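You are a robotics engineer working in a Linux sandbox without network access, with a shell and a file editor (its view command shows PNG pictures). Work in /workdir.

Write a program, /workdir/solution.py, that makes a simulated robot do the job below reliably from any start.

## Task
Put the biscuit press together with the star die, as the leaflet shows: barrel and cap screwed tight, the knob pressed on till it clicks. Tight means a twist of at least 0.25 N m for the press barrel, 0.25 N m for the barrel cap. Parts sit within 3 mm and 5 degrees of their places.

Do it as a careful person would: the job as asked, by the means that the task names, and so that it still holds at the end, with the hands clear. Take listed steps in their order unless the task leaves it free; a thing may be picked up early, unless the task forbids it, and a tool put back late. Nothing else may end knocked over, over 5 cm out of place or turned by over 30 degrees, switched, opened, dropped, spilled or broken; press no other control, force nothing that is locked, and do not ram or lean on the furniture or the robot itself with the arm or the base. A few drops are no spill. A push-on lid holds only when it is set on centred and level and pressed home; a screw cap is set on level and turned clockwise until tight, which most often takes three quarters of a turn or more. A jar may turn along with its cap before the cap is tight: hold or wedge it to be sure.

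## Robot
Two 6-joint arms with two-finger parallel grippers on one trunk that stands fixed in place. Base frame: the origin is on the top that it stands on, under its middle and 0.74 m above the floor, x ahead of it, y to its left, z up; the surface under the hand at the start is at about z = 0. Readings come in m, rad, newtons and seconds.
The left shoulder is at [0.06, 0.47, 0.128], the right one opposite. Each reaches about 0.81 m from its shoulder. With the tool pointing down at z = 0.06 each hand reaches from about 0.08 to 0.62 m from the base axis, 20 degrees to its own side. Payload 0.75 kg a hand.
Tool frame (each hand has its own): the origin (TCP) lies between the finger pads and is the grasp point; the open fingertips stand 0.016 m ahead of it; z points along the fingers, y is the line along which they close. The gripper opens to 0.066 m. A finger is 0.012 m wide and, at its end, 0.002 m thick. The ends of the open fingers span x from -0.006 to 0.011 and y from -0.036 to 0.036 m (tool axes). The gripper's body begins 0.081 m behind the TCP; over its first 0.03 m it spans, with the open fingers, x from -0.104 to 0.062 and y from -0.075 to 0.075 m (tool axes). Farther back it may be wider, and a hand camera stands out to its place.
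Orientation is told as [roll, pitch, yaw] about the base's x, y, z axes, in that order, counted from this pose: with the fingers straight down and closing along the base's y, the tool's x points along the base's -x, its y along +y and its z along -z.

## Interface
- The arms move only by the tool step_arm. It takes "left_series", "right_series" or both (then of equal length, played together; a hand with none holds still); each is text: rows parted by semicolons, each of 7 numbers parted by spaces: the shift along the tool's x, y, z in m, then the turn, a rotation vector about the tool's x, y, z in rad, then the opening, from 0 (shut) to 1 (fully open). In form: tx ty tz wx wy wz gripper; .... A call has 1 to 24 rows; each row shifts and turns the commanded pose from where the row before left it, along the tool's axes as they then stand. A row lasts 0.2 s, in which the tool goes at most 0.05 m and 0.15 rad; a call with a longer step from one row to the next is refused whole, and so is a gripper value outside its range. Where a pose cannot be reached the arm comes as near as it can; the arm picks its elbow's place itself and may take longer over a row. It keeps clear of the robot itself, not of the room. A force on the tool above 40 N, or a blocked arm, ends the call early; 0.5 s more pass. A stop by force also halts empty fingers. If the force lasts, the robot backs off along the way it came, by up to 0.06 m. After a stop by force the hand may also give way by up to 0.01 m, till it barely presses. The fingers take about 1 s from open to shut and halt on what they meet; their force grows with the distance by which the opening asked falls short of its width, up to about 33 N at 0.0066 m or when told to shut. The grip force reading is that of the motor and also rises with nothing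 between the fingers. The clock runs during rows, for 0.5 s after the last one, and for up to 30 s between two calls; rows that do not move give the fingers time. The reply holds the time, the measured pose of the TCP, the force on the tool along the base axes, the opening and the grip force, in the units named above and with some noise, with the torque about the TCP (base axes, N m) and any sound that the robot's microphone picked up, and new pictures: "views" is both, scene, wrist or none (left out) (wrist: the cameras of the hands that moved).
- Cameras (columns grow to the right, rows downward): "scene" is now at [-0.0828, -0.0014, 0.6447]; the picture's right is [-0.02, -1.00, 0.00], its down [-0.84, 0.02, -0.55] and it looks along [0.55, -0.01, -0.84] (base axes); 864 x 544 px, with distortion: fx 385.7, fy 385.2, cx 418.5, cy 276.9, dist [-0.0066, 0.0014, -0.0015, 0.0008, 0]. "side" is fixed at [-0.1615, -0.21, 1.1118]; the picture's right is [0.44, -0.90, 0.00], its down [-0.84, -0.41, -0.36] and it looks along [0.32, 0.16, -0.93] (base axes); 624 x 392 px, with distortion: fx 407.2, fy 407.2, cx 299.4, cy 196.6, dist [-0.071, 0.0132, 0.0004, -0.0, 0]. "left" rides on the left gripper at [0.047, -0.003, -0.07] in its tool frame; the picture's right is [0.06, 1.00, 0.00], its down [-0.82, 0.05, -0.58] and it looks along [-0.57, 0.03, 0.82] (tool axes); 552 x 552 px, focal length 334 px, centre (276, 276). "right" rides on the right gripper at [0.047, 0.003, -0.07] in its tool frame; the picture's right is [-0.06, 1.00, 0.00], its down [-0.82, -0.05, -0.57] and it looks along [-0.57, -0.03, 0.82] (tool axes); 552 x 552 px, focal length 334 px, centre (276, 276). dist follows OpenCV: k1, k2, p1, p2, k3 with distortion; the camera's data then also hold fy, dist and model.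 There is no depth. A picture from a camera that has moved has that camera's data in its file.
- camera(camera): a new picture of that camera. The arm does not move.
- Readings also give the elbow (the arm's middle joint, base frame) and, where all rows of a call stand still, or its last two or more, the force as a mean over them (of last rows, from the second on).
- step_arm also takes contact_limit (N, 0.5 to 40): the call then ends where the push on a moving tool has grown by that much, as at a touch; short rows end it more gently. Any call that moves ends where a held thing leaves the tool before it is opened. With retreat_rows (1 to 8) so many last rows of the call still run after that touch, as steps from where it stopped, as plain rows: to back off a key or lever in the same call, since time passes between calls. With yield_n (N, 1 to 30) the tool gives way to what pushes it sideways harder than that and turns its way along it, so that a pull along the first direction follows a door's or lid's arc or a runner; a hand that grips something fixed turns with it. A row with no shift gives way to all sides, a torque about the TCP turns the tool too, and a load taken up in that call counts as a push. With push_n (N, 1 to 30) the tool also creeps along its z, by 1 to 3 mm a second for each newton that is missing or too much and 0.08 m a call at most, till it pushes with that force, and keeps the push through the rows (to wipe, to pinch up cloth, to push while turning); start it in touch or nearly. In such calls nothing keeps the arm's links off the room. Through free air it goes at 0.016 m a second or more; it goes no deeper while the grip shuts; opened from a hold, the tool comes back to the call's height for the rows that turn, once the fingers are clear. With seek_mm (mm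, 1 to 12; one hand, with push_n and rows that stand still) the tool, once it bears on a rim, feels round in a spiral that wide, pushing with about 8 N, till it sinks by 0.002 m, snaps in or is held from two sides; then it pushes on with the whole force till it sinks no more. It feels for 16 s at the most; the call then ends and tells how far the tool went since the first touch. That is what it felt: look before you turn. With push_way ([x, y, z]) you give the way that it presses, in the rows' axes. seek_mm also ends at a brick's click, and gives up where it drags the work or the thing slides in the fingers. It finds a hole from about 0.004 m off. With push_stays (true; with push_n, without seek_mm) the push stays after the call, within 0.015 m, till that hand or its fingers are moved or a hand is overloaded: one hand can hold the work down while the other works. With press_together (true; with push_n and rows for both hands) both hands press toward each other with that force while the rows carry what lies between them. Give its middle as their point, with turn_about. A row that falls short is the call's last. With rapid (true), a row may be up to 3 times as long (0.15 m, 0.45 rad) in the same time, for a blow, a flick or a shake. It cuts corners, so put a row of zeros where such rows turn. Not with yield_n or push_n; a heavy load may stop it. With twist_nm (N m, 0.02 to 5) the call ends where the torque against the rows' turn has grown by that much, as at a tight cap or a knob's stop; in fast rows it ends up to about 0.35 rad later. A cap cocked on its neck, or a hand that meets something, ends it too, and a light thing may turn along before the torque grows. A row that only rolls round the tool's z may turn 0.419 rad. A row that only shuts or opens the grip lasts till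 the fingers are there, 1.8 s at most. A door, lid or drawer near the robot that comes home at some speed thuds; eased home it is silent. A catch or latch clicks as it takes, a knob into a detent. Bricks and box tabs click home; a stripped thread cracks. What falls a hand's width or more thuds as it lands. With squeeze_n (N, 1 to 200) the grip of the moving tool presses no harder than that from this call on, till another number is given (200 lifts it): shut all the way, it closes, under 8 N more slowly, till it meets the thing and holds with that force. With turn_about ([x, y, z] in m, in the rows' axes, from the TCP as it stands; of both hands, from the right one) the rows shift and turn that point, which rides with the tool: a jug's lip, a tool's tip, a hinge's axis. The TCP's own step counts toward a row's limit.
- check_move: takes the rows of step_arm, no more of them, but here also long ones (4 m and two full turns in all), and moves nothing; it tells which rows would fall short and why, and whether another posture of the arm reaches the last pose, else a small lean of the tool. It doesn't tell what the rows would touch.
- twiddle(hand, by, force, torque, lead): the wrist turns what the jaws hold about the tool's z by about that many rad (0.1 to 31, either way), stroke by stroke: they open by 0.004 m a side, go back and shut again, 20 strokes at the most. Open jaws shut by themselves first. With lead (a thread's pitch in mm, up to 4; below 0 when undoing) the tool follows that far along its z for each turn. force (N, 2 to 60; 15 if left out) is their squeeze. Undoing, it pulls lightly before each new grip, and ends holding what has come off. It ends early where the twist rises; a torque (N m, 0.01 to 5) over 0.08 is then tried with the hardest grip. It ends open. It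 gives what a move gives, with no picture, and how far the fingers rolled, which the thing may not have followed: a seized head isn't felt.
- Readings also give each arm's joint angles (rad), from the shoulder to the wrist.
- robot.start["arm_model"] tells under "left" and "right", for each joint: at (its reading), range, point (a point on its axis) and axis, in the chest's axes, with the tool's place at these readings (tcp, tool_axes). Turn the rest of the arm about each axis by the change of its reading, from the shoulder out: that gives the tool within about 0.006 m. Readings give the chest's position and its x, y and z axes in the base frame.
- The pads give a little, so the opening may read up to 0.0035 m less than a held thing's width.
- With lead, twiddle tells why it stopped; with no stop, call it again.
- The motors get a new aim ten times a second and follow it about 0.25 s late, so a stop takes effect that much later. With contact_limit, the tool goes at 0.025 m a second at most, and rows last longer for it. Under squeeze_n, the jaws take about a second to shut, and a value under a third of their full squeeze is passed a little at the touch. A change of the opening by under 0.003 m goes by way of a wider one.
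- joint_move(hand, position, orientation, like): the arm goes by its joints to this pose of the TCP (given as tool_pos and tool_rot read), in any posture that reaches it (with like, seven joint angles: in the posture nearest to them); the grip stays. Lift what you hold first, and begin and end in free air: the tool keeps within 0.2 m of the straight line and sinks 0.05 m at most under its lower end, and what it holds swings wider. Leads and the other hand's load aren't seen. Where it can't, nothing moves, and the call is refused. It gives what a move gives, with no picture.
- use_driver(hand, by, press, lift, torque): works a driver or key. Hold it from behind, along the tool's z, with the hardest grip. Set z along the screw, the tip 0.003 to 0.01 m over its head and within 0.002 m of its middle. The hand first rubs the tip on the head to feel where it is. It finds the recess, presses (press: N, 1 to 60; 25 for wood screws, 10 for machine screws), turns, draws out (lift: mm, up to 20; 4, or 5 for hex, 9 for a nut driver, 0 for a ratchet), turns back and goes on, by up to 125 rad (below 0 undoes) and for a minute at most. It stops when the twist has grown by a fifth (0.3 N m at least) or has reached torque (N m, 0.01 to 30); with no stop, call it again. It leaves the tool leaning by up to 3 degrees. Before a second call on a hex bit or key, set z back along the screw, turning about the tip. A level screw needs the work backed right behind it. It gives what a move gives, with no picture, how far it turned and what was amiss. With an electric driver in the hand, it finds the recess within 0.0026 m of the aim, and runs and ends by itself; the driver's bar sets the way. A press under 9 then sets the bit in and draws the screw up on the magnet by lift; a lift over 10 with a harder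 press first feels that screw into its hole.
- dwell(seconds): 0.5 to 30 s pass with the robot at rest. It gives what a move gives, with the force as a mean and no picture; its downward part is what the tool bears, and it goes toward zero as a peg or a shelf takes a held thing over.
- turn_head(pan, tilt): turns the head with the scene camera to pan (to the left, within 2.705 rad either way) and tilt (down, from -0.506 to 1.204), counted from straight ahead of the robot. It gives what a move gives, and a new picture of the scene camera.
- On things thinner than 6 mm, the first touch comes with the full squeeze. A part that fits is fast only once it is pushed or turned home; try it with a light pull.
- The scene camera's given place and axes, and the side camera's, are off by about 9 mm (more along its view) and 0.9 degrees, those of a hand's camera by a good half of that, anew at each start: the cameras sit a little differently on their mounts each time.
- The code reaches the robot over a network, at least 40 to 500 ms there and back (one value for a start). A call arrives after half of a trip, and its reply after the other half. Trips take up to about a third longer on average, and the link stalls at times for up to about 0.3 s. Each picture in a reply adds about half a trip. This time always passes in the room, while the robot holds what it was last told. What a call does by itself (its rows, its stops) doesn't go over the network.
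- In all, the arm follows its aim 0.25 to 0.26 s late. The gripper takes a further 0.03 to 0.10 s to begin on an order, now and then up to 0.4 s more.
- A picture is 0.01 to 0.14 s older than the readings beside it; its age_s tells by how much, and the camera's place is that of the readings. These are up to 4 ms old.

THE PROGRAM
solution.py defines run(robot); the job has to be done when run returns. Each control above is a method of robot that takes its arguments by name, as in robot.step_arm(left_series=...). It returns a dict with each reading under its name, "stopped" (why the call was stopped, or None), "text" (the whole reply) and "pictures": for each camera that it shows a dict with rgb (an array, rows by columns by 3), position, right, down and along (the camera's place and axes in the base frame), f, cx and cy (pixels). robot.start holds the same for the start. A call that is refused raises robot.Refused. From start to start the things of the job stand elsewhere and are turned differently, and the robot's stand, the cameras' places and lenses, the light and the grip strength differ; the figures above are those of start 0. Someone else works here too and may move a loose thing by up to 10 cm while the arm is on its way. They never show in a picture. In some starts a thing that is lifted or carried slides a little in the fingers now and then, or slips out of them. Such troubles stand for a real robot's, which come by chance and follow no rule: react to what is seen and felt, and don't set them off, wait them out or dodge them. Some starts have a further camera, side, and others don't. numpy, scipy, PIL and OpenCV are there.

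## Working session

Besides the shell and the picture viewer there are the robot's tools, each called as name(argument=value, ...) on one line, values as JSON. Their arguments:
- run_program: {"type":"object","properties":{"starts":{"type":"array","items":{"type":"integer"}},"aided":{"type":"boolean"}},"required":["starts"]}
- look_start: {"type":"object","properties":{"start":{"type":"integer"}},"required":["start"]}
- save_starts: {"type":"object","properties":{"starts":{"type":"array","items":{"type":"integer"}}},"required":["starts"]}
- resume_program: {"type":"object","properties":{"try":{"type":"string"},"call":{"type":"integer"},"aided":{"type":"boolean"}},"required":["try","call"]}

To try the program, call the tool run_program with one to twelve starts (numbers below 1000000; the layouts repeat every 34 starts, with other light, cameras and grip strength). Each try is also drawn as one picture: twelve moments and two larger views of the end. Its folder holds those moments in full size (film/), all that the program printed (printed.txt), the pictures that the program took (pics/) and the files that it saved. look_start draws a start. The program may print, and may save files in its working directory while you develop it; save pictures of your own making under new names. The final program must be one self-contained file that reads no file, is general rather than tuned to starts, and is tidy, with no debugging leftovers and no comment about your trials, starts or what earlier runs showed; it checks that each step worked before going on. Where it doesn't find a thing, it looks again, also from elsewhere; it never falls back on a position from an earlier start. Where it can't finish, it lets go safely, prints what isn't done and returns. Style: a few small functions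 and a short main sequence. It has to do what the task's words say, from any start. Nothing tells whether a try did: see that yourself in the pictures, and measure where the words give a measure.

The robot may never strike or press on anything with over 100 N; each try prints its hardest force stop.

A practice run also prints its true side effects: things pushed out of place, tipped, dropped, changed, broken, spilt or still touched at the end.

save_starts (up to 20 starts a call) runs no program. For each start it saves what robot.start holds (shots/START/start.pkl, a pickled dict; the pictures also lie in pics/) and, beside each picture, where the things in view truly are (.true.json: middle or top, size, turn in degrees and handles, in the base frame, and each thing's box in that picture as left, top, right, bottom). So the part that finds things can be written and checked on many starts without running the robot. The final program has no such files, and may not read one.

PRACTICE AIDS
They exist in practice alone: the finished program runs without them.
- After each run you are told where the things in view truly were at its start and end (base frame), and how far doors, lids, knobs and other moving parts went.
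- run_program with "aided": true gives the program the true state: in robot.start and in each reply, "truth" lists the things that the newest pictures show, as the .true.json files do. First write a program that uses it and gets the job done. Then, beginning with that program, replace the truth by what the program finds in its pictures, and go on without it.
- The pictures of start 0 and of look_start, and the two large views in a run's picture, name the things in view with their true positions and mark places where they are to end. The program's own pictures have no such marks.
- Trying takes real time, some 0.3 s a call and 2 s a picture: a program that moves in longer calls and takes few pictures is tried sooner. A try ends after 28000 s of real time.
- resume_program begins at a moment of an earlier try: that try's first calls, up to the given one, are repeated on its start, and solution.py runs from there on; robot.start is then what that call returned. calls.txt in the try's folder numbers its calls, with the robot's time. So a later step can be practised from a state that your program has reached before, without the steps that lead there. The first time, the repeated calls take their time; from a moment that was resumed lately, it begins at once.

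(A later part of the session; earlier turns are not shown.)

run_program(starts=[47,48,50,53,57,59,62,63,66,45,65,41])

```text
start 47: the program crashed; ended at 668 s after 514 calls; force stops 0; side effects: none; picture: runs/040_start47/film.png
truly, at the start (base frame, m): die ring middle [0.299, -0.071, 0.009], turned -85.0 degrees; star die middle [0.178, -0.285, 0.019], turned 90.0 degrees; plunger middle [0.103, -0.13, 0.078], turned -176.0 degrees; finger grip middle [0.288, -0.26, 0.019], turned -90.0 degrees; stop sleeve middle [0.224, -0.418, 0.009], turned 0.0 degrees; press barrel middle [0.047, 0.142, 0.055], turned 60.0 degrees; barrel cap middle [0.245, 0.281, 0.008], turned 89.0 degrees; plunger knob middle [0.13, 0.017, 0.015], turned 152.0 degrees; barrel board middle [0.238, 0.12, 0.004], turned -90.0 degrees; press leaflet middle [0.489, -0.075, 0.133], turned -81.0 degrees; die board middle [0.238, -0.285, 0.008], turned -90.0 degrees; flower die middle [0.178, -0.21, 0.019], turned 90.0 degrees; ribbon die middle [0.178, -0.36, 0.019], turned 90.0 degrees
truly, at the end (base frame, m): die ring middle [0.231, -0.012, 0.009], turned 47.0 degrees; star die middle [0.231, -0.013, 0.006], turned -139.0 degrees; plunger middle [0.231, -0.012, 0.086], turned 109.0 degrees; finger grip middle [0.288, -0.26, 0.019], turned -90.0 degrees; stop sleeve middle [0.224, -0.418, 0.009], turned 0.0 degrees; press barrel middle [0.231, -0.012, 0.064], turned -131.0 degrees; barrel cap middle [0.245, 0.281, 0.008], turned 89.0 degrees; plunger knob middle [0.13, 0.017, 0.015], turned 152.0 degrees; barrel board middle [0.238, 0.12, 0.004], turned -90.0 degrees; press leaflet middle [0.489, -0.075, 0.133], turned -81.0 degrees; flower die middle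 [0.178, -0.21, 0.019], turned 90.0 degrees; die board middle [0.238, -0.285, 0.008], turned -90.0 degrees; ribbon die middle [0.178, -0.36, 0.019], turned 90.0 degrees
            ~^^^^^^^^^^^^^^
  File "solution.py", line 1704, in _
    try: old(Proxy(robot))
         ~~~^^^^^^^^^^^^^^
  File "solution.py", line 1588, in run
    attempt(bench, *left[0][1:])
    ~~~~~~~^^^^^^^^^^^^^^^^^^^^^
  File "solution.py", line 1630, in <lambda>
    new = lambda *a, **k: f(old, *a, **k)
                          ~^^^^^^^^^^^^^^
  File "solution.py", line 1701, in _
    return old(b, step, *a)
  File "solution.py", line 1570, in attempt
    return step(bench, *arguments)
  File "solution.py", line 1451, in mount
    confirm(bench, name, resting)
    ~~~~~~~^^^^^^^^^^^^^^^^^^^^^^
  File "solution.py", line 1396, in confirm
    if not sits(bench, name, height):
           ~~~~^^^^^^^^^^^^^^^^^^^^^
  File "solution.py", line 1630, in <lambda>
    new = lambda *a, **k: f(old, *a, **k)
                          ~^^^^^^^^^^^^^^
  File "solution.py", line 1660, in _
    r = old(b, name, h); log('   SITS', name, r); return r
  File "solution.py", line 1390, in sits
    place = bench.sight(name, views, [0.0007, 0.0007, 0.002, 0.02, 0.02, 0.05])
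  File "solution.py", line 1015, in sight
    place, share = locate(shape, views, guess, doubt, shift(top_of(name, guess)))
                   ~~~~~~^^^^^^^^^^^^^^^^^^^^^^^^^^^^^^^^^^^^^^^^^^^^^^^^^^^^^^^^
  File "solution.py", line 1630, in <lambda>
    new = lambda *a, **k: f(old, *a, **k)
                          ~^^^^^^^^^^^^^^
  File "solution.py", line 1636, in _
    S['sweeps'] = []; T, s = old(shape, views, guess, doubt, pivot); who = sys._getframe(2).f_code.co_name
                             ~~~^^^^^^^^^^^^^^^^^^^^^^^^^^^^^^^^^^^
  File "solution.py", line 410, in locate
    far = sweep(shape, views, guess, 3 * doubt, pivot) if near[1] < 0.72 else near
          ~~~~~^^^^^^^^^^^^^^^^^^^^^^^^^^^^^^^^^^^^^^^
  File "solution.py", line 1630, in <lambda>
    new = lambda *a, **k: f(old, *a, **k)
                          ~^^^^^^^^^^^^^^
  File "solution.py", line 1640, in _
    r = old(*a); S['sweeps'].append('%.2f' % r[1]); return r
  File "solution.py", line 402, in sweep
    results.append(fit(shape, views, guess, doubt, pivot, np.r_[best, 0, 0, 0]))
                   ~~~^^^^^^^^^^^^^^^^^^^^^^^^^^^^^^^^^^^^^^^^^^^^^^^^^^^^^^^^^
  File "solution.py", line 379, in fit
    matrix, pull, hits, count = np.diag(doubt ** -2), -x / doubt ** 2, 0.0, 5.0
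                                                      ~~~^~~~~~~~~~~~
ValueError: operands could not be broadcast together with shapes (6,) (18,)

start 48: the program did not end by itself; ended at 106 s after 107 calls; force stops 0; side effects: none; picture: runs/040_start48/film.png
truly, at the start (base frame, m): die ring middle [0.239, 0.034, 0.009], turned -119.0 degrees; star die middle [0.178, -0.185, 0.019], turned 90.0 degrees; plunger middle [0.074, 0.252, 0.078], turned 113.0 degrees; finger grip middle [0.288, -0.16, 0.019], turned -90.0 degrees; stop sleeve middle [0.362, -0.272, 0.009], turned -86.0 degrees; press barrel middle [0.298, 0.357, 0.025], turned -177.0 degrees; barrel cap middle [0.143, 0.037, 0.008], turned 107.0 degrees; plunger knob middle [0.094, 0.145, 0.015], turned -146.0 degrees; press leaflet middle [0.48, 0.031, 0.133], turned -89.0 degrees; barrel board middle [0.238, 0.211, 0.004], turned -86.0 degrees; die board middle [0.238, -0.185, 0.008], turned -90.0 degrees; flower die middle [0.178, -0.11, 0.019], turned 90.0 degrees; ribbon die middle [0.178, -0.26, 0.019], turned 90.0 degrees
truly, at the end (base frame, m): die ring middle [0.239, 0.034, 0.009], turned -119.0 degrees; star die middle [0.178, -0.185, 0.019], turned 90.0 degrees; plunger middle [0.074, 0.252, 0.078], turned 113.0 degrees; finger grip middle [0.288, -0.16, 0.019], turned -90.0 degrees; stop sleeve middle [0.362, -0.272, 0.009], turned -86.0 degrees; press barrel middle [0.298, 0.357, 0.025], turned -177.0 degrees; barrel cap middle [0.143, 0.037, 0.008], turned 107.0 degrees; plunger knob middle [0.094, 0.145, 0.015], turned -146.0 degrees; ribbon die middle [0.178, -0.26, 0.019], turned 90.0 degrees; yellow t-shirt middle [0.2, -0.693, 0.011];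 barrel board middle [0.238, 0.211, 0.004], turned -86.0 degrees; die board middle [0.238, -0.185, 0.008], turned -90.0 degrees

start 50: the program did not end by itself; ended at 107 s after 107 calls; force stops 0; side effects: none; picture: runs/040_start50/film.png
truly, at the start (base frame, m): die ring middle [0.296, -0.007, 0.009], turned -173.0 degrees; star die middle [0.228, -0.185, 0.019], turned 90.0 degrees; plunger middle [0.174, 0.002, 0.078], turned 143.0 degrees; finger grip middle [0.338, -0.16, 0.019], turned -90.0 degrees; stop sleeve middle [0.364, -0.332, 0.012], turned -142.0 degrees; press barrel middle [0.44, 0.365, 0.055], turned -18.0 degrees; barrel cap middle [0.082, 0.23, 0.008], turned -56.0 degrees; plunger knob middle [0.285, 0.103, 0.017], turned -158.0 degrees; barrel board middle [0.293, 0.215, 0.004], turned -87.0 degrees; press leaflet middle [0.545, 0.036, 0.133], turned -100.0 degrees; flower die middle [0.228, -0.11, 0.019], turned 90.0 degrees; die board middle [0.288, -0.185, 0.008], turned -90.0 degrees; ribbon die middle [0.228, -0.26, 0.019], turned 90.0 degrees
truly, at the end (base frame, m): die ring middle [0.296, -0.007, 0.009], turned -173.0 degrees; star die middle [0.228, -0.185, 0.019], turned 90.0 degrees; plunger middle [0.174, 0.002, 0.078], turned 143.0 degrees; finger grip middle [0.338, -0.16, 0.019], turned -90.0 degrees; stop sleeve middle [0.364, -0.332, 0.012], turned -142.0 degrees; press barrel middle [0.44, 0.365, 0.055], turned -18.0 degrees; barrel cap middle [0.082, 0.23, 0.008], turned -56.0 degrees; plunger knob middle [0.285, 0.103, 0.017], turned -158.0 degrees; ribbon die middle [0.228, -0.26, 0.019], turned 90.0 degrees; yellow t-shirt middle [0.25, -0.693, 0.011]; barrel board middle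 [0.293, 0.215, 0.004], turned -87.0 degrees; die board middle [0.288, -0.185, 0.008], turned -90.0 degrees; red t-shirt middle [0.04, -0.693, 0.011]

start 53: the program did not end by itself; ended at 116 s after 102 calls; force stops 0; side effects: none; picture: runs/040_start53/film.png
truly, at the start (base frame, m): die ring middle [0.295, 0.002, 0.009], turned 166.0 degrees; star die middle [0.228, -0.235, 0.019], turned 90.0 degrees; plunger middle [0.064, 0.26, 0.013], turned -76.0 degrees; finger grip middle [0.338, -0.21, 0.019], turned -90.0 degrees; stop sleeve middle [0.282, -0.293, 0.02], turned -170.0 degrees; press barrel middle [0.317, 0.329, 0.055], turned -111.0 degrees; barrel cap middle [0.178, 0.129, 0.014], turned 7.0 degrees; plunger knob middle [0.453, 0.279, 0.015], turned -174.0 degrees; press leaflet middle [0.539, -0.068, 0.133], turned -81.0 degrees; flower die middle [0.228, -0.16, 0.019], turned 90.0 degrees; die board middle [0.288, -0.235, 0.008], turned -90.0 degrees; barrel board middle [0.288, 0.182, 0.004], turned -88.0 degrees; ribbon die middle [0.228, -0.31, 0.019], turned 90.0 degrees
truly, at the end (base frame, m): die ring middle [0.295, 0.002, 0.009], turned 166.0 degrees; star die middle [0.228, -0.235, 0.019], turned 90.0 degrees; plunger middle [0.064, 0.26, 0.013], turned -76.0 degrees; finger grip middle [0.338, -0.21, 0.019], turned -90.0 degrees; stop sleeve middle [0.282, -0.293, 0.02], turned -170.0 degrees; press barrel middle [0.317, 0.329, 0.055], turned -111.0 degrees; barrel cap middle [0.178, 0.129, 0.014], turned 7.0 degrees; plunger knob middle [0.453, 0.279, 0.015], turned -174.0 degrees; ribbon die middle [0.228, -0.31, 0.019], turned 90.0 degrees; die board middle [0.288, -0.235, 0.008], turned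 -90.0 degrees; yellow t-shirt middle [0.25, -0.743, 0.011]; barrel board middle [0.288, 0.182, 0.004], turned -88.0 degrees; flower die middle [0.228, -0.16, 0.019], turned 90.0 degrees

start 57: the program crashed; ended at 1032 s after 645 calls; force stops 0; side effects: none; picture: runs/040_start57/film.png
truly, at the start (base frame, m): die ring middle [0.314, 0.054, 0.009], turned 171.0 degrees; star die middle [0.228, -0.185, 0.019], turned 90.0 degrees; plunger middle [0.332, 0.427, 0.013], turned 167.0 degrees; finger grip middle [0.338, -0.16, 0.019], turned -90.0 degrees; stop sleeve middle [0.239, -0.015, 0.012], turned 54.0 degrees; press barrel middle [0.116, 0.302, 0.055], turned -42.0 degrees; barrel cap middle [0.165, 0.08, 0.008], turned -62.0 degrees; plunger knob middle [0.346, 0.14, 0.023], turned -123.0 degrees; flower die middle [0.228, -0.11, 0.019], turned 90.0 degrees; press leaflet middle [0.54, -0.005, 0.133], turned -91.0 degrees; die board middle [0.288, -0.185, 0.008], turned -90.0 degrees; barrel board middle [0.288, 0.22, 0.004], turned -90.0 degrees; ribbon die middle [0.228, -0.26, 0.019], turned 90.0 degrees
truly, at the end (base frame, m): die ring middle [0.137, -0.001, 0.009], turned 77.0 degrees; star die middle [0.138, -0.001, 0.006], turned 117.0 degrees; plunger middle [0.137, -0.002, 0.086], turned 18.0 degrees; finger grip middle [0.137, -0.002, 0.107], turned -97.0 degrees; stop sleeve middle [0.239, -0.015, 0.012], turned 54.0 degrees; press barrel middle [0.137, -0.001, 0.064], turned 128.0 degrees; barrel cap middle [0.257, 0.076, 0.008], turned -66.0 degrees; plunger knob middle [0.346, 0.14, 0.023], turned -123.0 degrees; flower die middle [0.228, -0.11, 0.019], turned 90.0 degrees; die board middle [0.288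, -0.185, 0.008], turned -90.0 degrees; ribbon die middle [0.228, -0.26, 0.019], turned 90.0 degrees; barrel board middle [0.288, 0.22, 0.004], turned -90.0 degrees; press leaflet middle [0.54, -0.005, 0.133], turned -91.0 degrees
            ~^^^^^^^^^^^^^^
  File "solution.py", line 1704, in _
    try: old(Proxy(robot))
         ~~~^^^^^^^^^^^^^^
  File "solution.py", line 1588, in run
    attempt(bench, *left[0][1:])
    ~~~~~~~^^^^^^^^^^^^^^^^^^^^^
  File "solution.py", line 1630, in <lambda>
    new = lambda *a, **k: f(old, *a, **k)
                          ~^^^^^^^^^^^^^^
  File "solution.py", line 1701, in _
    return old(b, step, *a)
  File "solution.py", line 1570, in attempt
    return step(bench, *arguments)
  File "solution.py", line 1451, in mount
    confirm(bench, name, resting)
    ~~~~~~~^^^^^^^^^^^^^^^^^^^^^^
  File "solution.py", line 1396, in confirm
    if not sits(bench, name, height):
           ~~~~^^^^^^^^^^^^^^^^^^^^^
  File "solution.py", line 1630, in <lambda>
    new = lambda *a, **k: f(old, *a, **k)
                          ~^^^^^^^^^^^^^^
  File "solution.py", line 1660, in _
    r = old(b, name, h); log('   SITS', name, r); return r
  File "solution.py", line 1390, in sits
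    place = bench.sight(name, views, [0.0007, 0.0007, 0.002, 0.02, 0.02, 0.05])
  File "solution.py", line 1015, in sight
    place, share = locate(shape, views, guess, doubt, shift(top_of(name, guess)))
                   ~~~~~~^^^^^^^^^^^^^^^^^^^^^^^^^^^^^^^^^^^^^^^^^^^^^^^^^^^^^^^^
  File "solution.py", line 1630, in <lambda>
    new = lambda *a, **k: f(old, *a, **k)
                          ~^^^^^^^^^^^^^^
  File "solution.py", line 1636, in _
    S['sweeps'] = []; T, s = old(shape, views, guess, doubt, pivot); who = sys._getframe(2).f_code.co_name
                             ~~~^^^^^^^^^^^^^^^^^^^^^^^^^^^^^^^^^^^
  File "solution.py", line 410, in locate
    far = sweep(shape, views, guess, 3 * doubt, pivot) if near[1] < 0.72 else near
          ~~~~~^^^^^^^^^^^^^^^^^^^^^^^^^^^^^^^^^^^^^^^
  File "solution.py", line 1630, in <lambda>
    new = lambda *a, **k: f(old, *a, **k)
                          ~^^^^^^^^^^^^^^
  File "solution.py", line 1640, in _
    r = old(*a); S['sweeps'].append('%.2f' % r[1]); return r
  File "solution.py", line 402, in sweep
    results.append(fit(shape, views, guess, doubt, pivot, np.r_[best, 0, 0, 0]))
                   ~~~^^^^^^^^^^^^^^^^^^^^^^^^^^^^^^^^^^^^^^^^^^^^^^^^^^^^^^^^^
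  File "solution.py", line 379, in fit
    matrix, pull, hits, count = np.diag(doubt ** -2), -x / doubt ** 2, 0.0, 5.0
                                                      ~~~^~~~~~~~~~~~
ValueError: operands could not be broadcast together with shapes (6,) (18,)

start 59: the program did not end by itself; ended at 106 s after 101 calls; force stops 0; side effects: none; picture: runs/040_start59/film.png
truly, at the start (base frame, m): die ring middle [0.201, 0.064, 0.009], turned 74.0 degrees; star die middle [0.278, -0.185, 0.019], turned 90.0 degrees; plunger middle [0.348, 0.182, 0.086], turned 8.0 degrees; finger grip middle [0.388, -0.16, 0.019], turned -90.0 degrees; stop sleeve middle [0.512, -0.266, 0.012], turned 175.0 degrees; press barrel middle [0.476, 0.345, 0.026], turned 145.0 degrees; barrel cap middle [0.232, 0.267, 0.015], turned 124.0 degrees; plunger knob middle [0.437, 0.366, 0.015], turned 174.0 degrees; flower die middle [0.278, -0.11, 0.019], turned 90.0 degrees; die board middle [0.338, -0.185, 0.008], turned -90.0 degrees; barrel board middle [0.338, 0.22, 0.004], turned -90.0 degrees; ribbon die middle [0.278, -0.26, 0.019], turned 90.0 degrees; press leaflet middle [0.592, 0.114, 0.133], turned -95.0 degrees
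truly, at the end (base frame, m): die ring middle [0.201, 0.064, 0.009], turned 74.0 degrees; star die middle [0.278, -0.185, 0.019], turned 90.0 degrees; plunger middle [0.348, 0.182, 0.086], turned 8.0 degrees; finger grip middle [0.388, -0.16, 0.019], turned -90.0 degrees; stop sleeve middle [0.512, -0.266, 0.012], turned 175.0 degrees; press barrel middle [0.476, 0.345, 0.026], turned 145.0 degrees; barrel cap middle [0.232, 0.267, 0.015], turned 124.0 degrees; plunger knob middle [0.437, 0.366, 0.015], turned 174.0 degrees; ribbon die middle [0.278, -0.26, 0.019], turned 90.0 degrees; yellow t-shirt middle [0.3, -0.693, 0.011]; barrel board middle [0.338, 0.22, 0.004], turned -90.0 degrees; die board middle [0.338, -0.185, 0.008], turned -90.0 degrees; red t-shirt middle [0.09, -0.693, 0.011]; flower die middle [0.278, -0.11, 0.019], turned 90.0 degrees

start 62: the program ran to its end; ended at 853 s after 566 calls; force stops 0; side effects: press barrel is still touched; picture: runs/040_start62/film.png
truly, at the start (base frame, m): die ring middle [0.32, -0.066, 0.009], turned 92.0 degrees; star die middle [0.228, -0.235, 0.019], turned 90.0 degrees; plunger middle [0.207, -0.072, 0.078], turned 152.0 degrees; finger grip middle [0.338, -0.21, 0.019], turned -90.0 degrees; stop sleeve middle [0.275, -0.206, 0.02], turned -179.0 degrees; press barrel middle [0.304, -0.01, 0.035], turned -102.0 degrees; barrel cap middle [0.101, 0.217, 0.008], turned -21.0 degrees; plunger knob middle [0.206, 0.33, 0.015], turned -43.0 degrees; barrel board middle [0.288, 0.17, 0.004], turned -90.0 degrees; flower die middle [0.228, -0.16, 0.019], turned 90.0 degrees; die board middle [0.288, -0.235, 0.008], turned -90.0 degrees; press leaflet middle [0.535, -0.055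, 0.133], turned -85.0 degrees; ribbon die middle [0.228, -0.31, 0.019], turned 90.0 degrees
truly, at the end (base frame, m): die ring middle [0.104, 0.008, 0.283], turned 134.0 degrees; star die middle [0.103, 0.006, 0.284], turned 154.0 degrees; plunger middle [0.207, -0.072, 0.078], turned 152.0 degrees; finger grip middle [0.338, -0.21, 0.019], turned -90.0 degrees; stop sleeve middle [0.275, -0.206, 0.02], turned -179.0 degrees; press barrel middle [0.119, 0.058, 0.265], turned 143.0 degrees; barrel cap middle [0.101, 0.217, 0.008], turned -21.0 degrees; plunger knob middle [0.206, 0.33, 0.015], turned -43.0 degrees; barrel board middle [0.288, 0.17, 0.004], turned -90.0 degrees; ribbon die middle [0.228, -0.31, 0.019], turned 90.0 degrees; flower die middle [0.228, -0.16, 0.019], turned 90.0 degrees; die board middle [0.288, -0.235, 0.008], turned -90.0 degrees; yellow t-shirt middle [0.25, -0.743, 0.011]
Mishap: there is no room to handle the ring.
Mishap: the ring is not where it was expected.
Mishap: the left arm refused a move: it found no way there; nothing moved.
Mishap: the left arm refused a move: it found no way there; nothing moved.
Mishap: the left arm refused a move: it found no way there; nothing moved.
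Mishap: the left arm refused a move: it found no way there; nothing moved.
Stopped: the left arm refused a move: it found no way there; nothing moved. Not done: screw the barrel tight, put the plunger in, put the finger grip on, set the cap on, screw the cap tight, put the sleeve on, press the knob on.

start 63: the program ran to its end; ended at 1334 s after 1006 calls; force stops 0; side effects: none; picture: runs/040_start63/film.png
truly, at the start (base frame, m): die ring middle [0.17, -0.012, 0.009], turned -150.0 degrees; star die middle [0.178, -0.185, 0.019], turned 90.0 degrees; plunger middle [0.194, 0.366, 0.078], turned 58.0 degrees; finger grip middle [0.288, -0.16, 0.019], turned -90.0 degrees; stop sleeve middle [0.234, -0.35, 0.012], turned -33.0 degrees; press barrel middle [0.217, 0.043, 0.026], turned -160.0 degrees; barrel cap middle [0.159, 0.219, 0.016], turned -174.0 degrees; plunger knob middle [0.359, 0.348, 0.015], turned -165.0 degrees; press leaflet middle [0.485, 0.029, 0.133], turned -95.0 degrees; barrel board middle [0.238, 0.22, 0.004], turned -90.0 degrees; flower die middle [0.178, -0.11, 0.019], turned 90.0 degrees; die board middle [0.238, -0.185, 0.008], turned -90.0 degrees; ribbon die middle [0.178, -0.26, 0.019], turned 90.0 degrees
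truly, at the end (base frame, m): die ring middle [0.165, 0.01, 0.009], turned -6.0 degrees; star die middle [0.165, 0.01, 0.006], turned 150.0 degrees; plunger middle [0.165, 0.01, 0.086], turned 115.0 degrees; finger grip middle [0.165, 0.009, 0.107], turned -82.0 degrees; stop sleeve middle [0.165, 0.01, 0.138], turned -115.0 degrees; press barrel middle [0.165, 0.01, 0.064], turned -99.0 degrees; barrel cap middle [0.165, 0.01, 0.118], turned -49.0 degrees; plunger knob middle [0.165, 0.01, 0.167], turned -60.0 degrees; ribbon die middle [0.178, -0.26, 0.019], turned 90.0 degrees; yellow t-shirt middle [0.2, -0.693, 0.011]; barrel board middle [0.238, 0.22, 0.004], turned -90.0 degrees; die board middle [0.238, -0.185, 0.008], turned -90.0 degrees
The press is put together.

start 66: the program ran to its end; ended at 378 s after 277 calls; force stops 0; side effects: press barrel is still touched; picture: runs/040_start66/film.png
truly, at the start (base frame, m): die ring middle [0.316, -0.033, 0.009], turned 60.0 degrees; star die middle [0.228, -0.235, 0.019], turned 90.0 degrees; plunger middle [0.234, -0.026, 0.078], turned 40.0 degrees; finger grip middle [0.338, -0.21, 0.019], turned -90.0 degrees; stop sleeve middle [0.179, -0.096, 0.012], turned 58.0 degrees; press barrel middle [0.425, -0.014, 0.025], turned 1.0 degrees; barrel cap middle [0.234, 0.316, 0.008], turned -58.0 degrees; plunger knob middle [0.202, 0.156, 0.023], turned -138.0 degrees; press leaflet middle [0.542, -0.031, 0.133], turned -89.0 degrees; barrel board middle [0.288, 0.17, 0.004], turned -90.0 degrees; flower die middle [0.228, -0.16, 0.019], turned 90.0 degrees; die board middle [0.288, -0.235, 0.008], turned -90.0 degrees; ribbon die middle [0.228, -0.31, 0.019], turned 90.0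 degrees
truly, at the end (base frame, m): die ring middle [0.126, 0.019, 0.009], turned 121.0 degrees; star die middle [0.126, 0.018, 0.007], turned 13.0 degrees; plunger middle [0.234, -0.026, 0.078], turned 40.0 degrees; finger grip middle [0.338, -0.21, 0.019], turned -90.0 degrees; stop sleeve middle [0.179, -0.096, 0.012], turned 58.0 degrees; press barrel middle [0.403, -0.055, 0.112], turned 79.0 degrees; barrel cap middle [0.234, 0.316, 0.008], turned -58.0 degrees; plunger knob middle [0.202, 0.156, 0.023], turned -138.0 degrees; press leaflet middle [0.542, -0.031, 0.133], turned -89.0 degrees; flower die middle [0.228, -0.16, 0.019], turned 90.0 degrees; die board middle [0.288, -0.235, 0.008], turned -90.0 degrees; barrel board middle [0.288, 0.17, 0.004], turned -90.0 degrees; ribbon die middle [0.228, -0.31, 0.019], turned 90.0 degrees
Mishap: the right arm refused a move: it found no way there; nothing moved.
Mishap: the right arm refused a move: it found no way there; nothing moved.
Mishap: the right arm refused a move: it found no way there; nothing moved.
Mishap: the right arm refused a move: it found no way there; nothing moved.
Mishap: the right arm refused a move: it found no way there; nothing moved.
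Stopped: the right arm refused a move: it found no way there; nothing moved. Not done: set the barrel in, screw the barrel tight, put the plunger in, put the finger grip on, set the cap on, screw the cap tight, put the sleeve on, press the knob on.

start 45: the program ran to its end; ended at 1625 s after 1189 calls; force stops 0; side effects: none; picture: runs/040_start45/film.png
truly, at the start (base frame, m): die ring middle [0.45, -0.269, 0.009], turned 163.0 degrees; star die middle [0.228, -0.235, 0.019], turned 90.0 degrees; plunger middle [0.359, 0.182, 0.086], turned 35.0 degrees; finger grip middle [0.338, -0.21, 0.019], turned -90.0 degrees; stop sleeve middle [0.039, -0.225, 0.012], turned -59.0 degrees; press barrel middle [0.216, -0.036, 0.055], turned 180.0 degrees; barrel cap middle [0.16, 0.18, 0.012], turned 45.0 degrees; plunger knob middle [0.152, -0.001, 0.015], turned -9.0 degrees; barrel board middle [0.284, 0.16, 0.004], turned -92.0 degrees; flower die middle [0.228, -0.16, 0.019], turned 90.0 degrees; die board middle [0.288, -0.235, 0.008], turned -90.0 degrees; ribbon die middle [0.228, -0.31, 0.019], turned 90.0 degrees; press leaflet middle [0.539, 0.065, 0.133], turned -100.0 degrees
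truly, at the end (base frame, m): die ring middle [0.26, 0.012, 0.009], turned 92.0 degrees; star die middle [0.259, 0.011, 0.006], turned -69.0 degrees; plunger middle [0.259, 0.012, 0.086], turned 27.0 degrees; finger grip middle [0.26, 0.013, 0.107], turned -90.0 degrees; stop sleeve middle [0.259, 0.012, 0.138], turned -170.0 degrees; press barrel middle [0.26, 0.012, 0.064], turned -82.0 degrees; barrel cap middle [0.26, 0.012, 0.118], turned 95.0 degrees; plunger knob middle [0.259, 0.012, 0.167], turned 51.0 degrees; ribbon die middle [0.228, -0.31, 0.019], turned 90.0 degrees; die board middle [0.288, -0.235, 0.008], turned -90.0 degrees; yellow t-shirt middle [0.25, -0.743, 0.011]; flower die middle [0.228, -0.16, 0.019], turned 90.0 degrees; barrel board middle [0.284, 0.16, 0.004], turned -92.0 degrees
Mishap: the ring is not where it was expected.
The press is put together.

start 65: the program ran to its end; ended at 1421 s after 1034 calls; force stops 0; side effects: none; picture: runs/040_start65/film.png
truly, at the start (base frame, m): die ring middle [0.168, 0.069, 0.009], turned 105.0 degrees; star die middle [0.178, -0.185, 0.019], turned 90.0 degrees; plunger middle [0.25, 0.173, 0.086], turned 67.0 degrees; finger grip middle [0.288, -0.16, 0.019], turned -90.0 degrees; stop sleeve middle [0.082, -0.269, 0.012], turned 79.0 degrees; press barrel middle [0.227, -0.024, 0.055], turned 20.0 degrees; barrel cap middle [0.116, 0.281, 0.013], turned -47.0 degrees; plunger knob middle [0.272, 0.249, 0.023], turned 125.0 degrees; barrel board middle [0.238, 0.22, 0.004], turned -90.0 degrees; ribbon die middle [0.178, -0.26, 0.019], turned 90.0 degrees; yellow t-shirt middle [0.2, -0.693, 0.011]; die board middle [0.238, -0.185, 0.008], turned -90.0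 degrees; press leaflet middle [0.497, 0.023, 0.133], turned -92.0 degrees
truly, at the end (base frame, m): die ring middle [0.166, 0.024, 0.009], turned -6.0 degrees; star die middle [0.166, 0.023, 0.006], turned -126.0 degrees; plunger middle [0.165, 0.025, 0.086], turned 85.0 degrees; finger grip middle [0.165, 0.023, 0.107], turned -102.0 degrees; stop sleeve middle [0.165, 0.024, 0.138], turned -11.0 degrees; press barrel middle [0.166, 0.024, 0.064], turned -52.0 degrees; barrel cap middle [0.166, 0.024, 0.118], turned -1.0 degrees; plunger knob middle [0.165, 0.024, 0.167], turned -146.0 degrees; ribbon die middle [0.178, -0.26, 0.019], turned 90.0 degrees; yellow t-shirt middle [0.2, -0.693, 0.011]; barrel board middle [0.238, 0.22, 0.004], turned -90.0 degrees; die board middle [0.238, -0.185, 0.008], turned -90.0 degrees
The press is put together.

start 41: the program ran to its end; ended at 1205 s after 978 calls; force stops 0; side effects: none; picture: runs/040_start41/film.png
truly, at the start (base frame, m): die ring middle [0.184, 0.005, 0.009], turned 2.0 degrees; star die middle [0.078, -0.185, 0.019], turned 90.0 degrees; plunger middle [0.26, 0.365, 0.078], turned -141.0 degrees; finger grip middle [0.188, -0.16, 0.019], turned -90.0 degrees; stop sleeve middle [0.022, -0.167, 0.012], turned 24.0 degrees; press barrel middle [-0.039, 0.268, 0.055], turned 112.0 degrees; barrel cap middle [0.194, 0.268, 0.016], turned -70.0 degrees; plunger knob middle [0.009, 0.117, 0.015], turned -159.0 degrees; barrel board middle [0.138, 0.22, 0.004], turned -90.0 degrees; press leaflet middle [0.404, 0.029, 0.133], turned -98.0 degrees; yellow t-shirt middle [0.1, -0.693, 0.011]; ribbon die middle [0.078, -0.26, 0.019], turned 90.0 degrees; die board middle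 [0.138, -0.185, 0.008], turned -90.0 degrees
truly, at the end (base frame, m): die ring middle [0.183, 0.001, 0.009], turned 144.0 degrees; star die middle [0.183, 0.001, 0.006], turned 114.0 degrees; plunger middle [0.183, 0.001, 0.086], turned -114.0 degrees; finger grip middle [0.182, 0.001, 0.107], turned -96.0 degrees; stop sleeve middle [0.184, 0.001, 0.138], turned -28.0 degrees; press barrel middle [0.183, 0.001, 0.064], turned -50.0 degrees; barrel cap middle [0.183, 0.001, 0.118], turned -118.0 degrees; plunger knob middle [0.183, 0.001, 0.167], turned -129.0 degrees; ribbon die middle [0.078, -0.26, 0.019], turned 90.0 degrees; yellow t-shirt middle [0.1, -0.693, 0.011]; barrel board middle [0.138, 0.22, 0.004], turned -90.0 degrees; die board middle [0.138, -0.185, 0.008], turned -90.0 degrees
The press is put together.
```

```bash
cd /workdir; for k in 48 50 53 59; do echo "== $k"; tail -n 14 runs/040_start$k/log.txt | cut -c1-170; tail -n 2 runs/040_start$k/calls.txt | cut -c1-200; cat runs/040_start$k/printed.txt; ls -la --time-style=full-iso runs/040_start$k | awk '{print $7,$9}' | cut -c1-8,19- | tr '\n' ' '; done; echo; grep -h "STEP 0" runs/040_start*/log.txt
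```

```text
== 48
   0    0 STEP -1 find the things cpu 0
  89   88     route m 0.015 2 ends -1 40 board_views
 107  106 calibrated [12.6 11.5  5.6] [[ 237.7 -185.2    3.7]
 [ 236.5  210.9   69.8]]
 107  106    search die [ 177.6 -185.1   17. ] tilt [-0.  -0.1]
 107  106    search flower die [ 177.3 -110.3   15.8] tilt [-1.3 -0. ]
 107  106    search ribbon die [ 177.9 -260.3   16.3] tilt [-1.1 -0.7]
 107  106    search grip [ 287.6 -159.9   16.3] tilt [-0.1 -0.4]
 107  106    search cap [141.6  35.9  -0.2] tilt [-0.2 -0.6]
106 104.8 s joint_move
107 106.2 s joint_move
  23:17:07 . 23:12:54 .. 00:00:00 calls.txt 23:17:06 film 00:00:00 film.png 23:15:56 log.txt 23:14:00 pics 23:12:14 printed.txt 23:12:14 solution.py == 50
   0    0 STEP -1 find the things cpu 1
 107  107 calibrated [20.   9.8  6.9] [[ 291.2 -185.     7.4]
 [ 293.4  215.    54. ]]
 107  107    search die [ 231.  -185.6   15.9] tilt [-0.6 -0.5]
 107  107    search flower die [ 230.5 -110.5   15.8] tilt [-0.9 -0.2]
 107  107    search ribbon die [ 231.5 -260.7   16. ] tilt [-0.7 -0.4]
 107  107    search grip [ 341.2 -159.6   15.7] tilt [-0.3 -0.3]
 107  107    search cap [ 82.7 227.7   0.1] tilt [-0.8  0.3]
 107  107    search barrel [438.8 365.6   0. ] tilt [-0.   0.1]
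 107  107    search plunger [176.    1.1   1.4] tilt [0.1 0.1]
 107  107    search ring [297.6  -6.8  -0.2] tilt [ 0.  -0.2]
106 105.8 s joint_move
107 107.2 s joint_move
  23:20:03 . 23:12:54 .. 00:00:00 calls.txt 23:20:02 film 00:00:00 film.png 23:17:20 log.txt 23:14:03 pics 23:12:19 printed.txt 23:12:19 solution.py == 53
   0    0 STEP -1 find the things cpu 0
 102  116 calibrated [10.1 12.7  4.5] [[ 292.9 -234.6    7.9]
 [ 289.4  182.7   36.6]]
 102  116    search die [ 232.6 -235.2   15.7] tilt [-1.1 -0.4]
 102  116    search flower die [ 231.9 -160.4   16.1] tilt [-0.4  0.2]
 102  116    search ribbon die [ 233.  -310.4   15.7] tilt [-0.9 -0.4]
 102  116    search grip [ 342.7 -209.3   16. ] tilt [-0.2 -0.1]
 102  116    search cap [181.7 128.8   5.3] tilt [-12.1  -0.5]
 102  116    search barrel [317.5 330.1   0.4] tilt [-0.2 -0.1]
101 114.1 s joint_move
102 115.6 s joint_move
  23:15:26 . 23:12:54 .. 00:00:00 calls.txt 23:15:24 film 00:00:00 film.png 23:14:10 log.txt 23:13:31 pics 23:11:41 printed.txt 23:11:41 solution.py == 59
   0    0 STEP -1 find the things cpu 1
 101  106 calibrated [12.  15.8  7.1] [[ 343.2 -184.4    0.7]
 [ 342.7  219.7    0.7]]
100 104.9 s joint_move
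101 106.4 s joint_move
  23:15:33 . 23:12:54 .. 00:00:00 calls.txt 23:15:32 film 00:00:00 film.png 23:14:42 log.txt 23:14:00 pics 23:12:20 printed.txt 23:12:20 solution.py 
 116  119 STEP 0 stand the ring cpu 51
 104  125 STEP 0 stand the ring cpu 32
 108  116 STEP 0 stand the ring cpu 58
 106  153 STEP 0 stand the ring cpu 100
 105  133 STEP 0 stand the ring cpu 83
 101  114 STEP 0 stand the ring cpu 66
 102  122 STEP 0 stand the ring cpu 53
 104  111 STEP 0 stand the ring cpu 57
```

```bash
cd /workdir && sed -n '/STEP 2/,$p' runs/040_start66/log.txt | cut -c1-220 | head -30; tail -n 12 runs/040_start66/calls.txt | cut -c1-300; echo; sed -n '/STEP 0/,$p' runs/040_start62/log.txt | cut -c1-200 | head -120
```

```text
 234  319 STEP 2 set the barrel in cpu 87
 235  321 checkpoint call 235
 240  328   grasp barrel right tilt 70 q [ 1.   0.6  1.5 -0.5  0.5  2.8]
 248  340     sight barrel [429.1  40.3  24.1] tilt [ -0.2 -57.3] moved [-0.2 -0.3  0.8] share 0.94 
 266  362     creep right left -1.6 miss [-1.6 -1.   0.9] calls 13 F [-2.  -3.   2.8] q [ 1.   0.6  1.5 -0.5  0.5  2.7]
 267  364     grip right w 47.2 gf 33.0 moved [ 0.2  0.1 -0. ] F [-5.9 -9.1  1.2]
 270  368     measure barrel [405.9  37.8  47. ] tilt [  0.1 -57.2] moved [1.  0.2 0.4] share 0.89 
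 272  373   ** REFUSED joint_move it found no way there; nothing moved
 272  373 !!!! TROUBLE the right arm refused a move: it found no way there; nothing moved ['put_on', 'enter', 'inspect', 'travel', 'swing', 'call']
 273  373   ** REFUSED joint_move it found no way there; nothing moved
 273  373 !!!! TROUBLE the right arm refused a move: it found no way there; nothing moved ['set_down', 'poise', 'come_over', 'travel', 'swing', 'call']
 274  373   ** REFUSED joint_move it found no way there; nothing moved
 274  373 !!!! TROUBLE the right arm refused a move: it found no way there; nothing moved ['set_down', 'poise', 'come_over', 'travel', 'swing', 'call']
 275  373   ** REFUSED joint_move it found no way there; nothing moved
 275  373 !!!! TROUBLE the right arm refused a move: it found no way there; nothing moved ['set_down', 'poise', 'come_over', 'travel', 'swing', 'call']
 276  373   ** REFUSED joint_move it found no way there; nothing moved
 276  373 !!!! TROUBLE the right arm refused a move: it found no way there; nothing moved ['set_down', 'poise', 'come_over', 'travel', 'swing', 'call']
 277  373   ** REFUSED joint_move it found no way there; nothing moved
 277  373 !!!! TROUBLE the right arm refused a move: it found no way there; nothing moved ['set_down', 'poise', 'come_over', 'travel', 'swing', 'call']
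 277  373 END cpu 95
260 356.1 s step_arm
261 357.1 s step_arm
262 358.2 s step_arm
263 359.2 s step_arm
264 360.3 s step_arm
265 361.4 s step_arm
266 362.4 s step_arm
267 364.1 s step_arm
268 365.7 s step_arm
269 368.1 s dwell
270 368.4 s camera
271 373.4 s joint_move

 105  133 STEP 0 stand the ring cpu 83
 106  165 checkpoint call 106
 107  165 !!!! TROUBLE there is no room to handle the ring ['move', 'fetch', 'plan_grasp', '__init__']
 108  165   grasp barrel right tilt -30 q [ 0.8  0.4  2.1 -1.5 -0.6  1. ]
 116  178     sight barrel [301.7  45.2  31. ] tilt [  2.8 -56.7] moved [-0.   2.   2.6] share 0.57 0.57 0.60
 132  200     creep right left -1.1 miss [0.5 0.5 1.1] calls 11 F [-2.8 -2.   3.1] q [ 0.8  0.3  2.   1.6  0.6 -2.1]
 133  202     grip right w 51.6 gf 33.2 moved [1.  0.4 0.4] F [-1.3 -1.7  4.7]
 136  204     measure barrel [299.   40.6  54. ] tilt [  3.2 -56.2] moved [ 0.1 -0.4 -0.4] share 0.54 0.54 0.55
 144  217     measure barrel [  49.5 -200.5   24.2] tilt [0.7 0.3] moved [-0.6  0.   0. ] share 0.61 0.61 0.61
 152  226     creep right left 2.6 miss [ 0.4 -0.3 -2.6] calls 8 F [ 0.1 -1.7  8. ] q [ 1.2 -0.1  2.2  0.6  1.2  1. ]
 153  228     ease 8.0 -> 0.5 dz 0.1
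 154  229     grip right w 65.7 gf 0.0 moved [ 0.1 -1.1 -0.1] F [-0.9 -1.6  0.4]
 161  237     sight barrel [  45.8 -202.     0.3] tilt [ 0.1 -0. ] moved [-4.3 -2.2 -0.9] share 0.86 
 164  243   grasp ring right tilt 0 q [ 1.   0.6  1.5  0.1  1.1 -0.6]
 172  255     sight ring [318.9 -69.3  -0.2] tilt [-0.2 -0.2] moved [-1.6 -2.9 -0.5] share 0.85 
 189  275     creep right left -0.4 miss [-0.4 -0.4  0.4] calls 12 F [1.5 1.1 4.2] q [ 1.   0.5  1.5  0.1  1.1 -0.5]
 190  277     grip right w 55.9 gf 32.6 moved [-1.1 -0.  -1.5] F [ 2.1  2.7 12. ]
 193  280     measure ring [316.  -74.6  28.3] tilt [1.3 2.3] moved [-0.9  0.   0.2] share 0.76 
 201  291     measure ring [139.4  20.3  25.1] tilt [ 0.4 -0.3] moved [-0.1 -0.  -0.1] share 0.82 
 210  300     creep right left 1.4 miss [-0.4  0.7 -1.4] calls 9 F [ 0.2 -2.2  9. ] q [ 1.4  0.6  1.4  0.1  1.1 -1.2]
 211  301     ease 9.0 -> 2.9 dz 0.1
 212  303     grip right w 65.8 gf 0.0 moved [-0. -0. -0.] F [-1.7 -4.1  3.2]
 213  304     route m 0.015 1 ends -3 12 inspect
 220  311     sight ring [139.9  18.4  -0.3] tilt [ 0.2 -0. ] moved [-0.5 -0.8 -0.2] share 0.86 
 224  318 STEP 1 lay the star die in cpu 101
 225  320 checkpoint call 225
 226  320   grasp die right tilt 0 q [ 0.9 -0.   2.3  0.1  0.8 -0.3]
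 234  330     sight die [ 229.8 -235.8   15.6] tilt [-1.3 -0.7] moved [ 0.2  0.2 -0.3] share 0.90 
 251  350     creep right left -0.6 miss [ 0.  -0.5  0.6] calls 12 F [0.5 1.1 3.5] q [ 0.9 -0.   2.3  0.1  0.8 -0.2]
 252  352     grip right w 46.0 gf 33.3 moved [-0.1 -0.2 -0.9] F [0.2 0.6 7. ]
 255  355     measure die [ 225.5 -239.9   54.4] tilt [-0.1  0.7] moved [-0.4  0.3 -0.4] share 0.78 
 261  364     measure die [109.9  46.5  51.4] tilt [0.4 2. ] moved [-0.2  1.1 -1.1] share 0.74 
 264  367     measure die [168.3  46.   52.6] tilt [0.6 0.6] moved [ 0.  -1.   0.8] share 0.78 
 264  367     sight ring [139.6  18.6  -0.3] tilt [ 0. -0.] moved [-0.3  0.2 -0.3] share 0.85 
 270  376     measure die [138.8  19.6  39.1] tilt [-0.1 -0.1] moved [ 0.1 -0.2  0.3] share 0.78 
 279  385     creep right left -0.1 miss [-0.5 -0.3  0.1] calls 9 F [ 1.8  6.1 13.6] q [ 1.4  0.6  1.4  0.1  1.2 -0.3]
 281  387     ease 13.6 -> 0.2 dz 0.6
 282  389     grip right w 60.2 gf 0.0 moved [-0.9  0.   0.1] F [-1.3 -7.8 -0.2]
 289  396     sight ring [130.9  16.6  -0.5] tilt [ 0.  -0.1] moved [-8.7 -2.  -0.3] share 0.78 0.40 0.78
 289  396     sight die [131.   16.1   3.9] tilt [ 0.  -0.2] moved [ 0.1 -0.5  0.4] share 0.83 
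 289  396    SITS die True
 289  396 STEP 2 set the barrel in cpu 109
 290  400 checkpoint call 290
 295  406   grasp barrel right tilt 0 q [ 1.6 -0.2  2.2  0.1  1.1  1.1]
 304  421     sight barrel [  46.1 -202.1    0.4] tilt [-0. -0.] moved [ 0.1 -0.1  0. ] share 0.85 
 320  439     creep right left 0.4 miss [-0.3 -0.2 -0.4] calls 11 F [-0.4  0.2  4.1] q [ 1.6 -0.2  2.2  0.1  1.1  1.1]
 321  441     grip right w 51.6 gf 33.3 moved [-0.3 -0.6 -1.5] F [ 0.8 -2.6  1.8]
 324  444     measure barrel [  45.9 -207.2   39.6] tilt [0.1 1.7] moved [-0.1 -0.1 -0.1] share 0.84 
 328  450     measure barrel [129.5 -46.8  49.5] tilt [0.3 0.8] moved [0. 0. 0.] share 0.83 
 332  455     measure barrel [158.3  74.2  47.5] tilt [0.3 1.1] moved [-0.  -0.1  0. ] share 0.85 
 332  455     sight ring [131.   16.8  -0. ] tilt [ 0.1 -0.1] moved [0.1 0.2 0.5] share 0.93 
 339  465     measure barrel [130.2  16.8  33.9] tilt [ 0.2 -0. ] moved [-0.  0. -0.] share 0.83 
 348  475     creep right left 0.6 miss [ 0.   0.3 -0.6] calls 9 F [0.5 1.4 9.2] q [1.4 0.5 1.3 0.1 1.4 1.5]
 349  476     ease 9.2 -> 0.4 dz -0.0
 350  477     grip right w 66.1 gf 0.1 moved [ 0.  -0.5 -0. ] F [-2.5 -8.  -1.6]
 358  487     sight ring [131.3  15.9   0. ] tilt [ 0.  -0.1] moved [ 0.3 -0.9  0.1] share 0.86 
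 358  487     sight barrel [131.6  15.7  14.4] tilt [-0.1  0. ] moved [ 0.2 -0.2 -0.6] share 0.87 
 358  487    SITS barrel True
 358  487 STEP 3 screw the barrel tight cpu 118
 359  489 checkpoint call 359
 363  494   worker right [ 40. -40.  80.] [-0.  -1.  -0.2]
 372  510     sight barrel [131.8  16.1  14.4] tilt [-0.1 -0.1] moved [0.3 0.3 0. ] share 0.89 
 388  529     creep right left -1.4 miss [-0.7  1.1  1.4] calls 11 F [-1.2 -5.3  1.5] q [ 1.4  0.5  1.3  0.1  1.4 -2.7]
 389  531     grip right w 51.4 gf 32.7 moved [0.1 0.5 0. ] F [-1.2 -4.5  2.6]
 391  542      j5 2.44 Mz 0.09 other -0.01 F [ 2.6  2.6 11.6] [133.8  15.6 107. ] w 51.3
 392  544     ease 11.6 -> 1.1 dz 0.2
 395  546     measure barrel [132.   13.5  52.4] tilt [0.1 1.5] moved [ 0.5 -0.2 -0.9] share 0.85 
 401  560      j5 -2.64 Mz -0.01 other -0.01 F [-0.9 -4.9 -1.8] [173.3 -24.8 185.1] w 52.4
 408  570     beside ring [174.8 -22.4  71.4] tilt [-0.2  0. ] moved [-0.   1.2 -4.6] share 0.95 
 422  585     creep left left 0.0 miss [ 0.3 -0.1  0.3] calls 14 F [-2.3  7.   2.8] q [-1.2  0.4  2.3  0.5 -1.  -0.3]
 423  587     grip left w 55.5 gf 33.1 moved [ 0.8 -0.6 -0.6] F [-1.1  7.5  2.7]
 424  589      j5 -2.36 Mz 0.03 other -0.06 F [-0.3 -2.4  1.7] [173.2 -24.6 182.9] w 52.4
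 425  594      j5 -0.98 Mz 0.06 other -0.07 F [-0.8  1.4  0. ] [172.2 -23.4 182.9] w 52.4
 426  599      j5 0.41 Mz 0.06 other -0.03 F [-1.3 -4.  -2.8] [173.9 -24.  182.1] w 52.4
 427  605      j5 1.78 Mz 0.09 other -0.06 F [-2.  -3.4 -3.5] [173.9 -24.5 182.1] w 52.4
 428  608      j5 2.51 Mz 0.07 other -0.09 F [-0.5 -1.3 -1.2] [173.9 -24.3 181.7] w 52.4
 429  609     grip left w 65.9 gf 0.1 moved [-0.3  0.4 -1. ] F [-0.9  0.8 -1. ]
 431  616      j5 -2.68 Mz -0.05 other 0.01 F [-0.6 -1.6 -1.3] [173.3 -24.6 181.1] w 52.4
 431  616     creep right left -0.9 miss [-0.2  0.1  0.9] calls 0 F [-0.6 -1.6 -1.3] q [ 1.3  0.3  1.2  0.1  1.6 -2.7]
 432  618     grip left w 55.7 gf 32.8 moved [-0.7 -0.  -0.1] F [-1.6  3.2  1.7]
 433  620      j5 -2.40 Mz 0.05 other -0.02 F [ 0.5 -3.8 -2.5] [174.2 -24.8 181. ] w 52.4
 434  625      j5 -1.02 Mz 0.13 other 0.00 F [ 0.3 -0.3 -1.1] [174.  -24.9 180.6] w 52.4
 435  631      j5 0.37 Mz 0.06 other -0.09 F [ 1.1 -2.1 -0.8] [174.  -25.  180.3] w 52.4
 436  636      j5 1.75 Mz 0.05 other -0.04 F [-0.7 -2.3 -1.8] [174.9 -25.3 180. ] w 52.4
 437  640      j5 2.53 Mz 0.07 other -0.05 F [1.1 1.2 1.5] [175.1 -25.6 179.9] w 52.4
 438  641     grip left w 66.1 gf 0.0 moved [-0.2  0.1 -0.1] F [-0.3 -0.1  2.4]
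 440  648      j5 -2.65 Mz -0.02 other 0.08 F [-0.7 -0.5 -2.1] [173.4 -24.4 179.3] w 52.4
 440  648     creep right left -1.6 miss [-0.3 -0.2  1.6] calls 0 F [-0.7 -0.5 -2.1] q [ 1.3  0.3  1.2  0.1  1.6 -2.7]
 441  649     grip left w 56.1 gf 33.2 moved [-0.2 -0.1 -0.1] F [-0.6  1.4  0. ]
 442  651      j5 -2.37 Mz 0.06 other 0.04 F [-0.4 -2.3 -2.2] [173.8 -24.5 179.5] w 52.4
 443  657      j5 -0.99 Mz 0.09 other 0.00 F [ 0.   0.2 -3.2] [173.5 -24.4 179.4] w 52.4
 444  662      j5 0.39 Mz 0.04 other 0.09 F [ 0.5 -2.6 -4.3] [173.6 -24.4 179.2] w 52.4
 445  666   ** step_arm ['stopped in row 15 (right hand): the torque grew by the amount asked; the commanded pose is now the measured one']
 445  666      j5 1.24 Mz -0.08 other 0.08 F [2.3 5.4 2.1] [173.5 -24.3 179.1] w 52.2
 446  667      j5 1.25 Mz 0.19 other -0.16 F [-0.8 -2.6 -2.3] [173.3 -24.3 178.9] w 52.2
 447  668      j5 1.26 Mz 0.41 other -0.37 F [-0.5 -2.7 -2.8] [172.8 -24.2 179.1] w 52.2
 448  669     grip left w 66.0 gf 0.0 moved [-0.2 -0.1  0.5] F [-1.   0.1  2.2]
 458  685     measure barrel [139.7  19.   27.4] tilt [-0.4  0.5] moved [ 0.7 -0.4 -5.1] share 0.84 
 466  694     creep right left 1.8 miss [-0.6 -0.7 -1.8] calls 8 F [ 1.5  5.8 13.2] q [1.4 0.5 1.2 0.1 1.4 1.7]
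 467  695     ease 13.2 -> -2.2 dz 0.1
 468  697     grip right w 65.9 gf 0.2 moved [-0.3 -0.2  0.1] F [-1.1 -5.9 -1.7]
 476  706     sight ring [142.   13.5   0.5] tilt [-0.3  0.8] moved [ 1.4 -5.3  0.1] share 0.27 0.27 0.36
 476  706 !!!! TROUBLE the ring is not where it was expected ['tighten_barrel', 'confirm', 'sits', 'sight']
 480  713    not there: barrel 1
 530  779    not there: barrel 11
 530  779    search barrel [118.1 -20.9  27. ] tilt [14.  55.6]
 530  779   grasp barrel left tilt -30 q [-1.1  0.3  2.4  1.  -0.8 -0.4]
 539  821     sight barrel [118.8 -21.5  27.4] tilt [13.6 55.7] moved [ 0.3 -0.5  0.1] share 0.90 
 555  840     creep left left 0.2 miss [ 0.1 -0.6 -0.2] calls 11 F [ 1.5 -1.   5.1] q [-1.1  0.3  2.4  1.  -0.8 -0.4]
 556  842     grip left w 51.7 gf 33.1 moved [-0.9 -0.8  0. ] F [ 2.2 -0.9  5. ]
 559  845     measure barrel [115.6 -17.3  56.8] tilt [13.  55.8] moved [-0.8 -1.9  0.6] share 0.73 
 561  848   ** REFUSED joint_move it found no way there; nothing moved
 561  848 !!!! TROUBLE the left arm refused a move: it found no way there; nothing moved ['set_down', 'poise', 'come_over', 'travel', 'swing', 'call']
 563  850   ** REFUSED joint_move it found no way there; nothing moved
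 563  850 !!!! TROUBLE the left arm refused a move: it found no way there; nothing moved ['set_down', 'poise', 'come_over', 'travel', 'swing', 'call']
 564  850   ** REFUSED joint_move it found no way there; nothing moved
 564  850 !!!! TROUBLE the left arm refused a move: it found no way there; nothing moved ['set_down', 'poise', 'come_over', 'travel', 'swing', 'call']
 565  850   ** REFUSED joint_move it found no way there; nothing moved
 565  850 !!!! TROUBLE the left arm refused a move: it found no way there; nothing moved ['set_down', 'poise', 'come_over', 'travel', 'swing', 'call']
 566  850   ** REFUSED joint_move it found no way there; nothing moved
```

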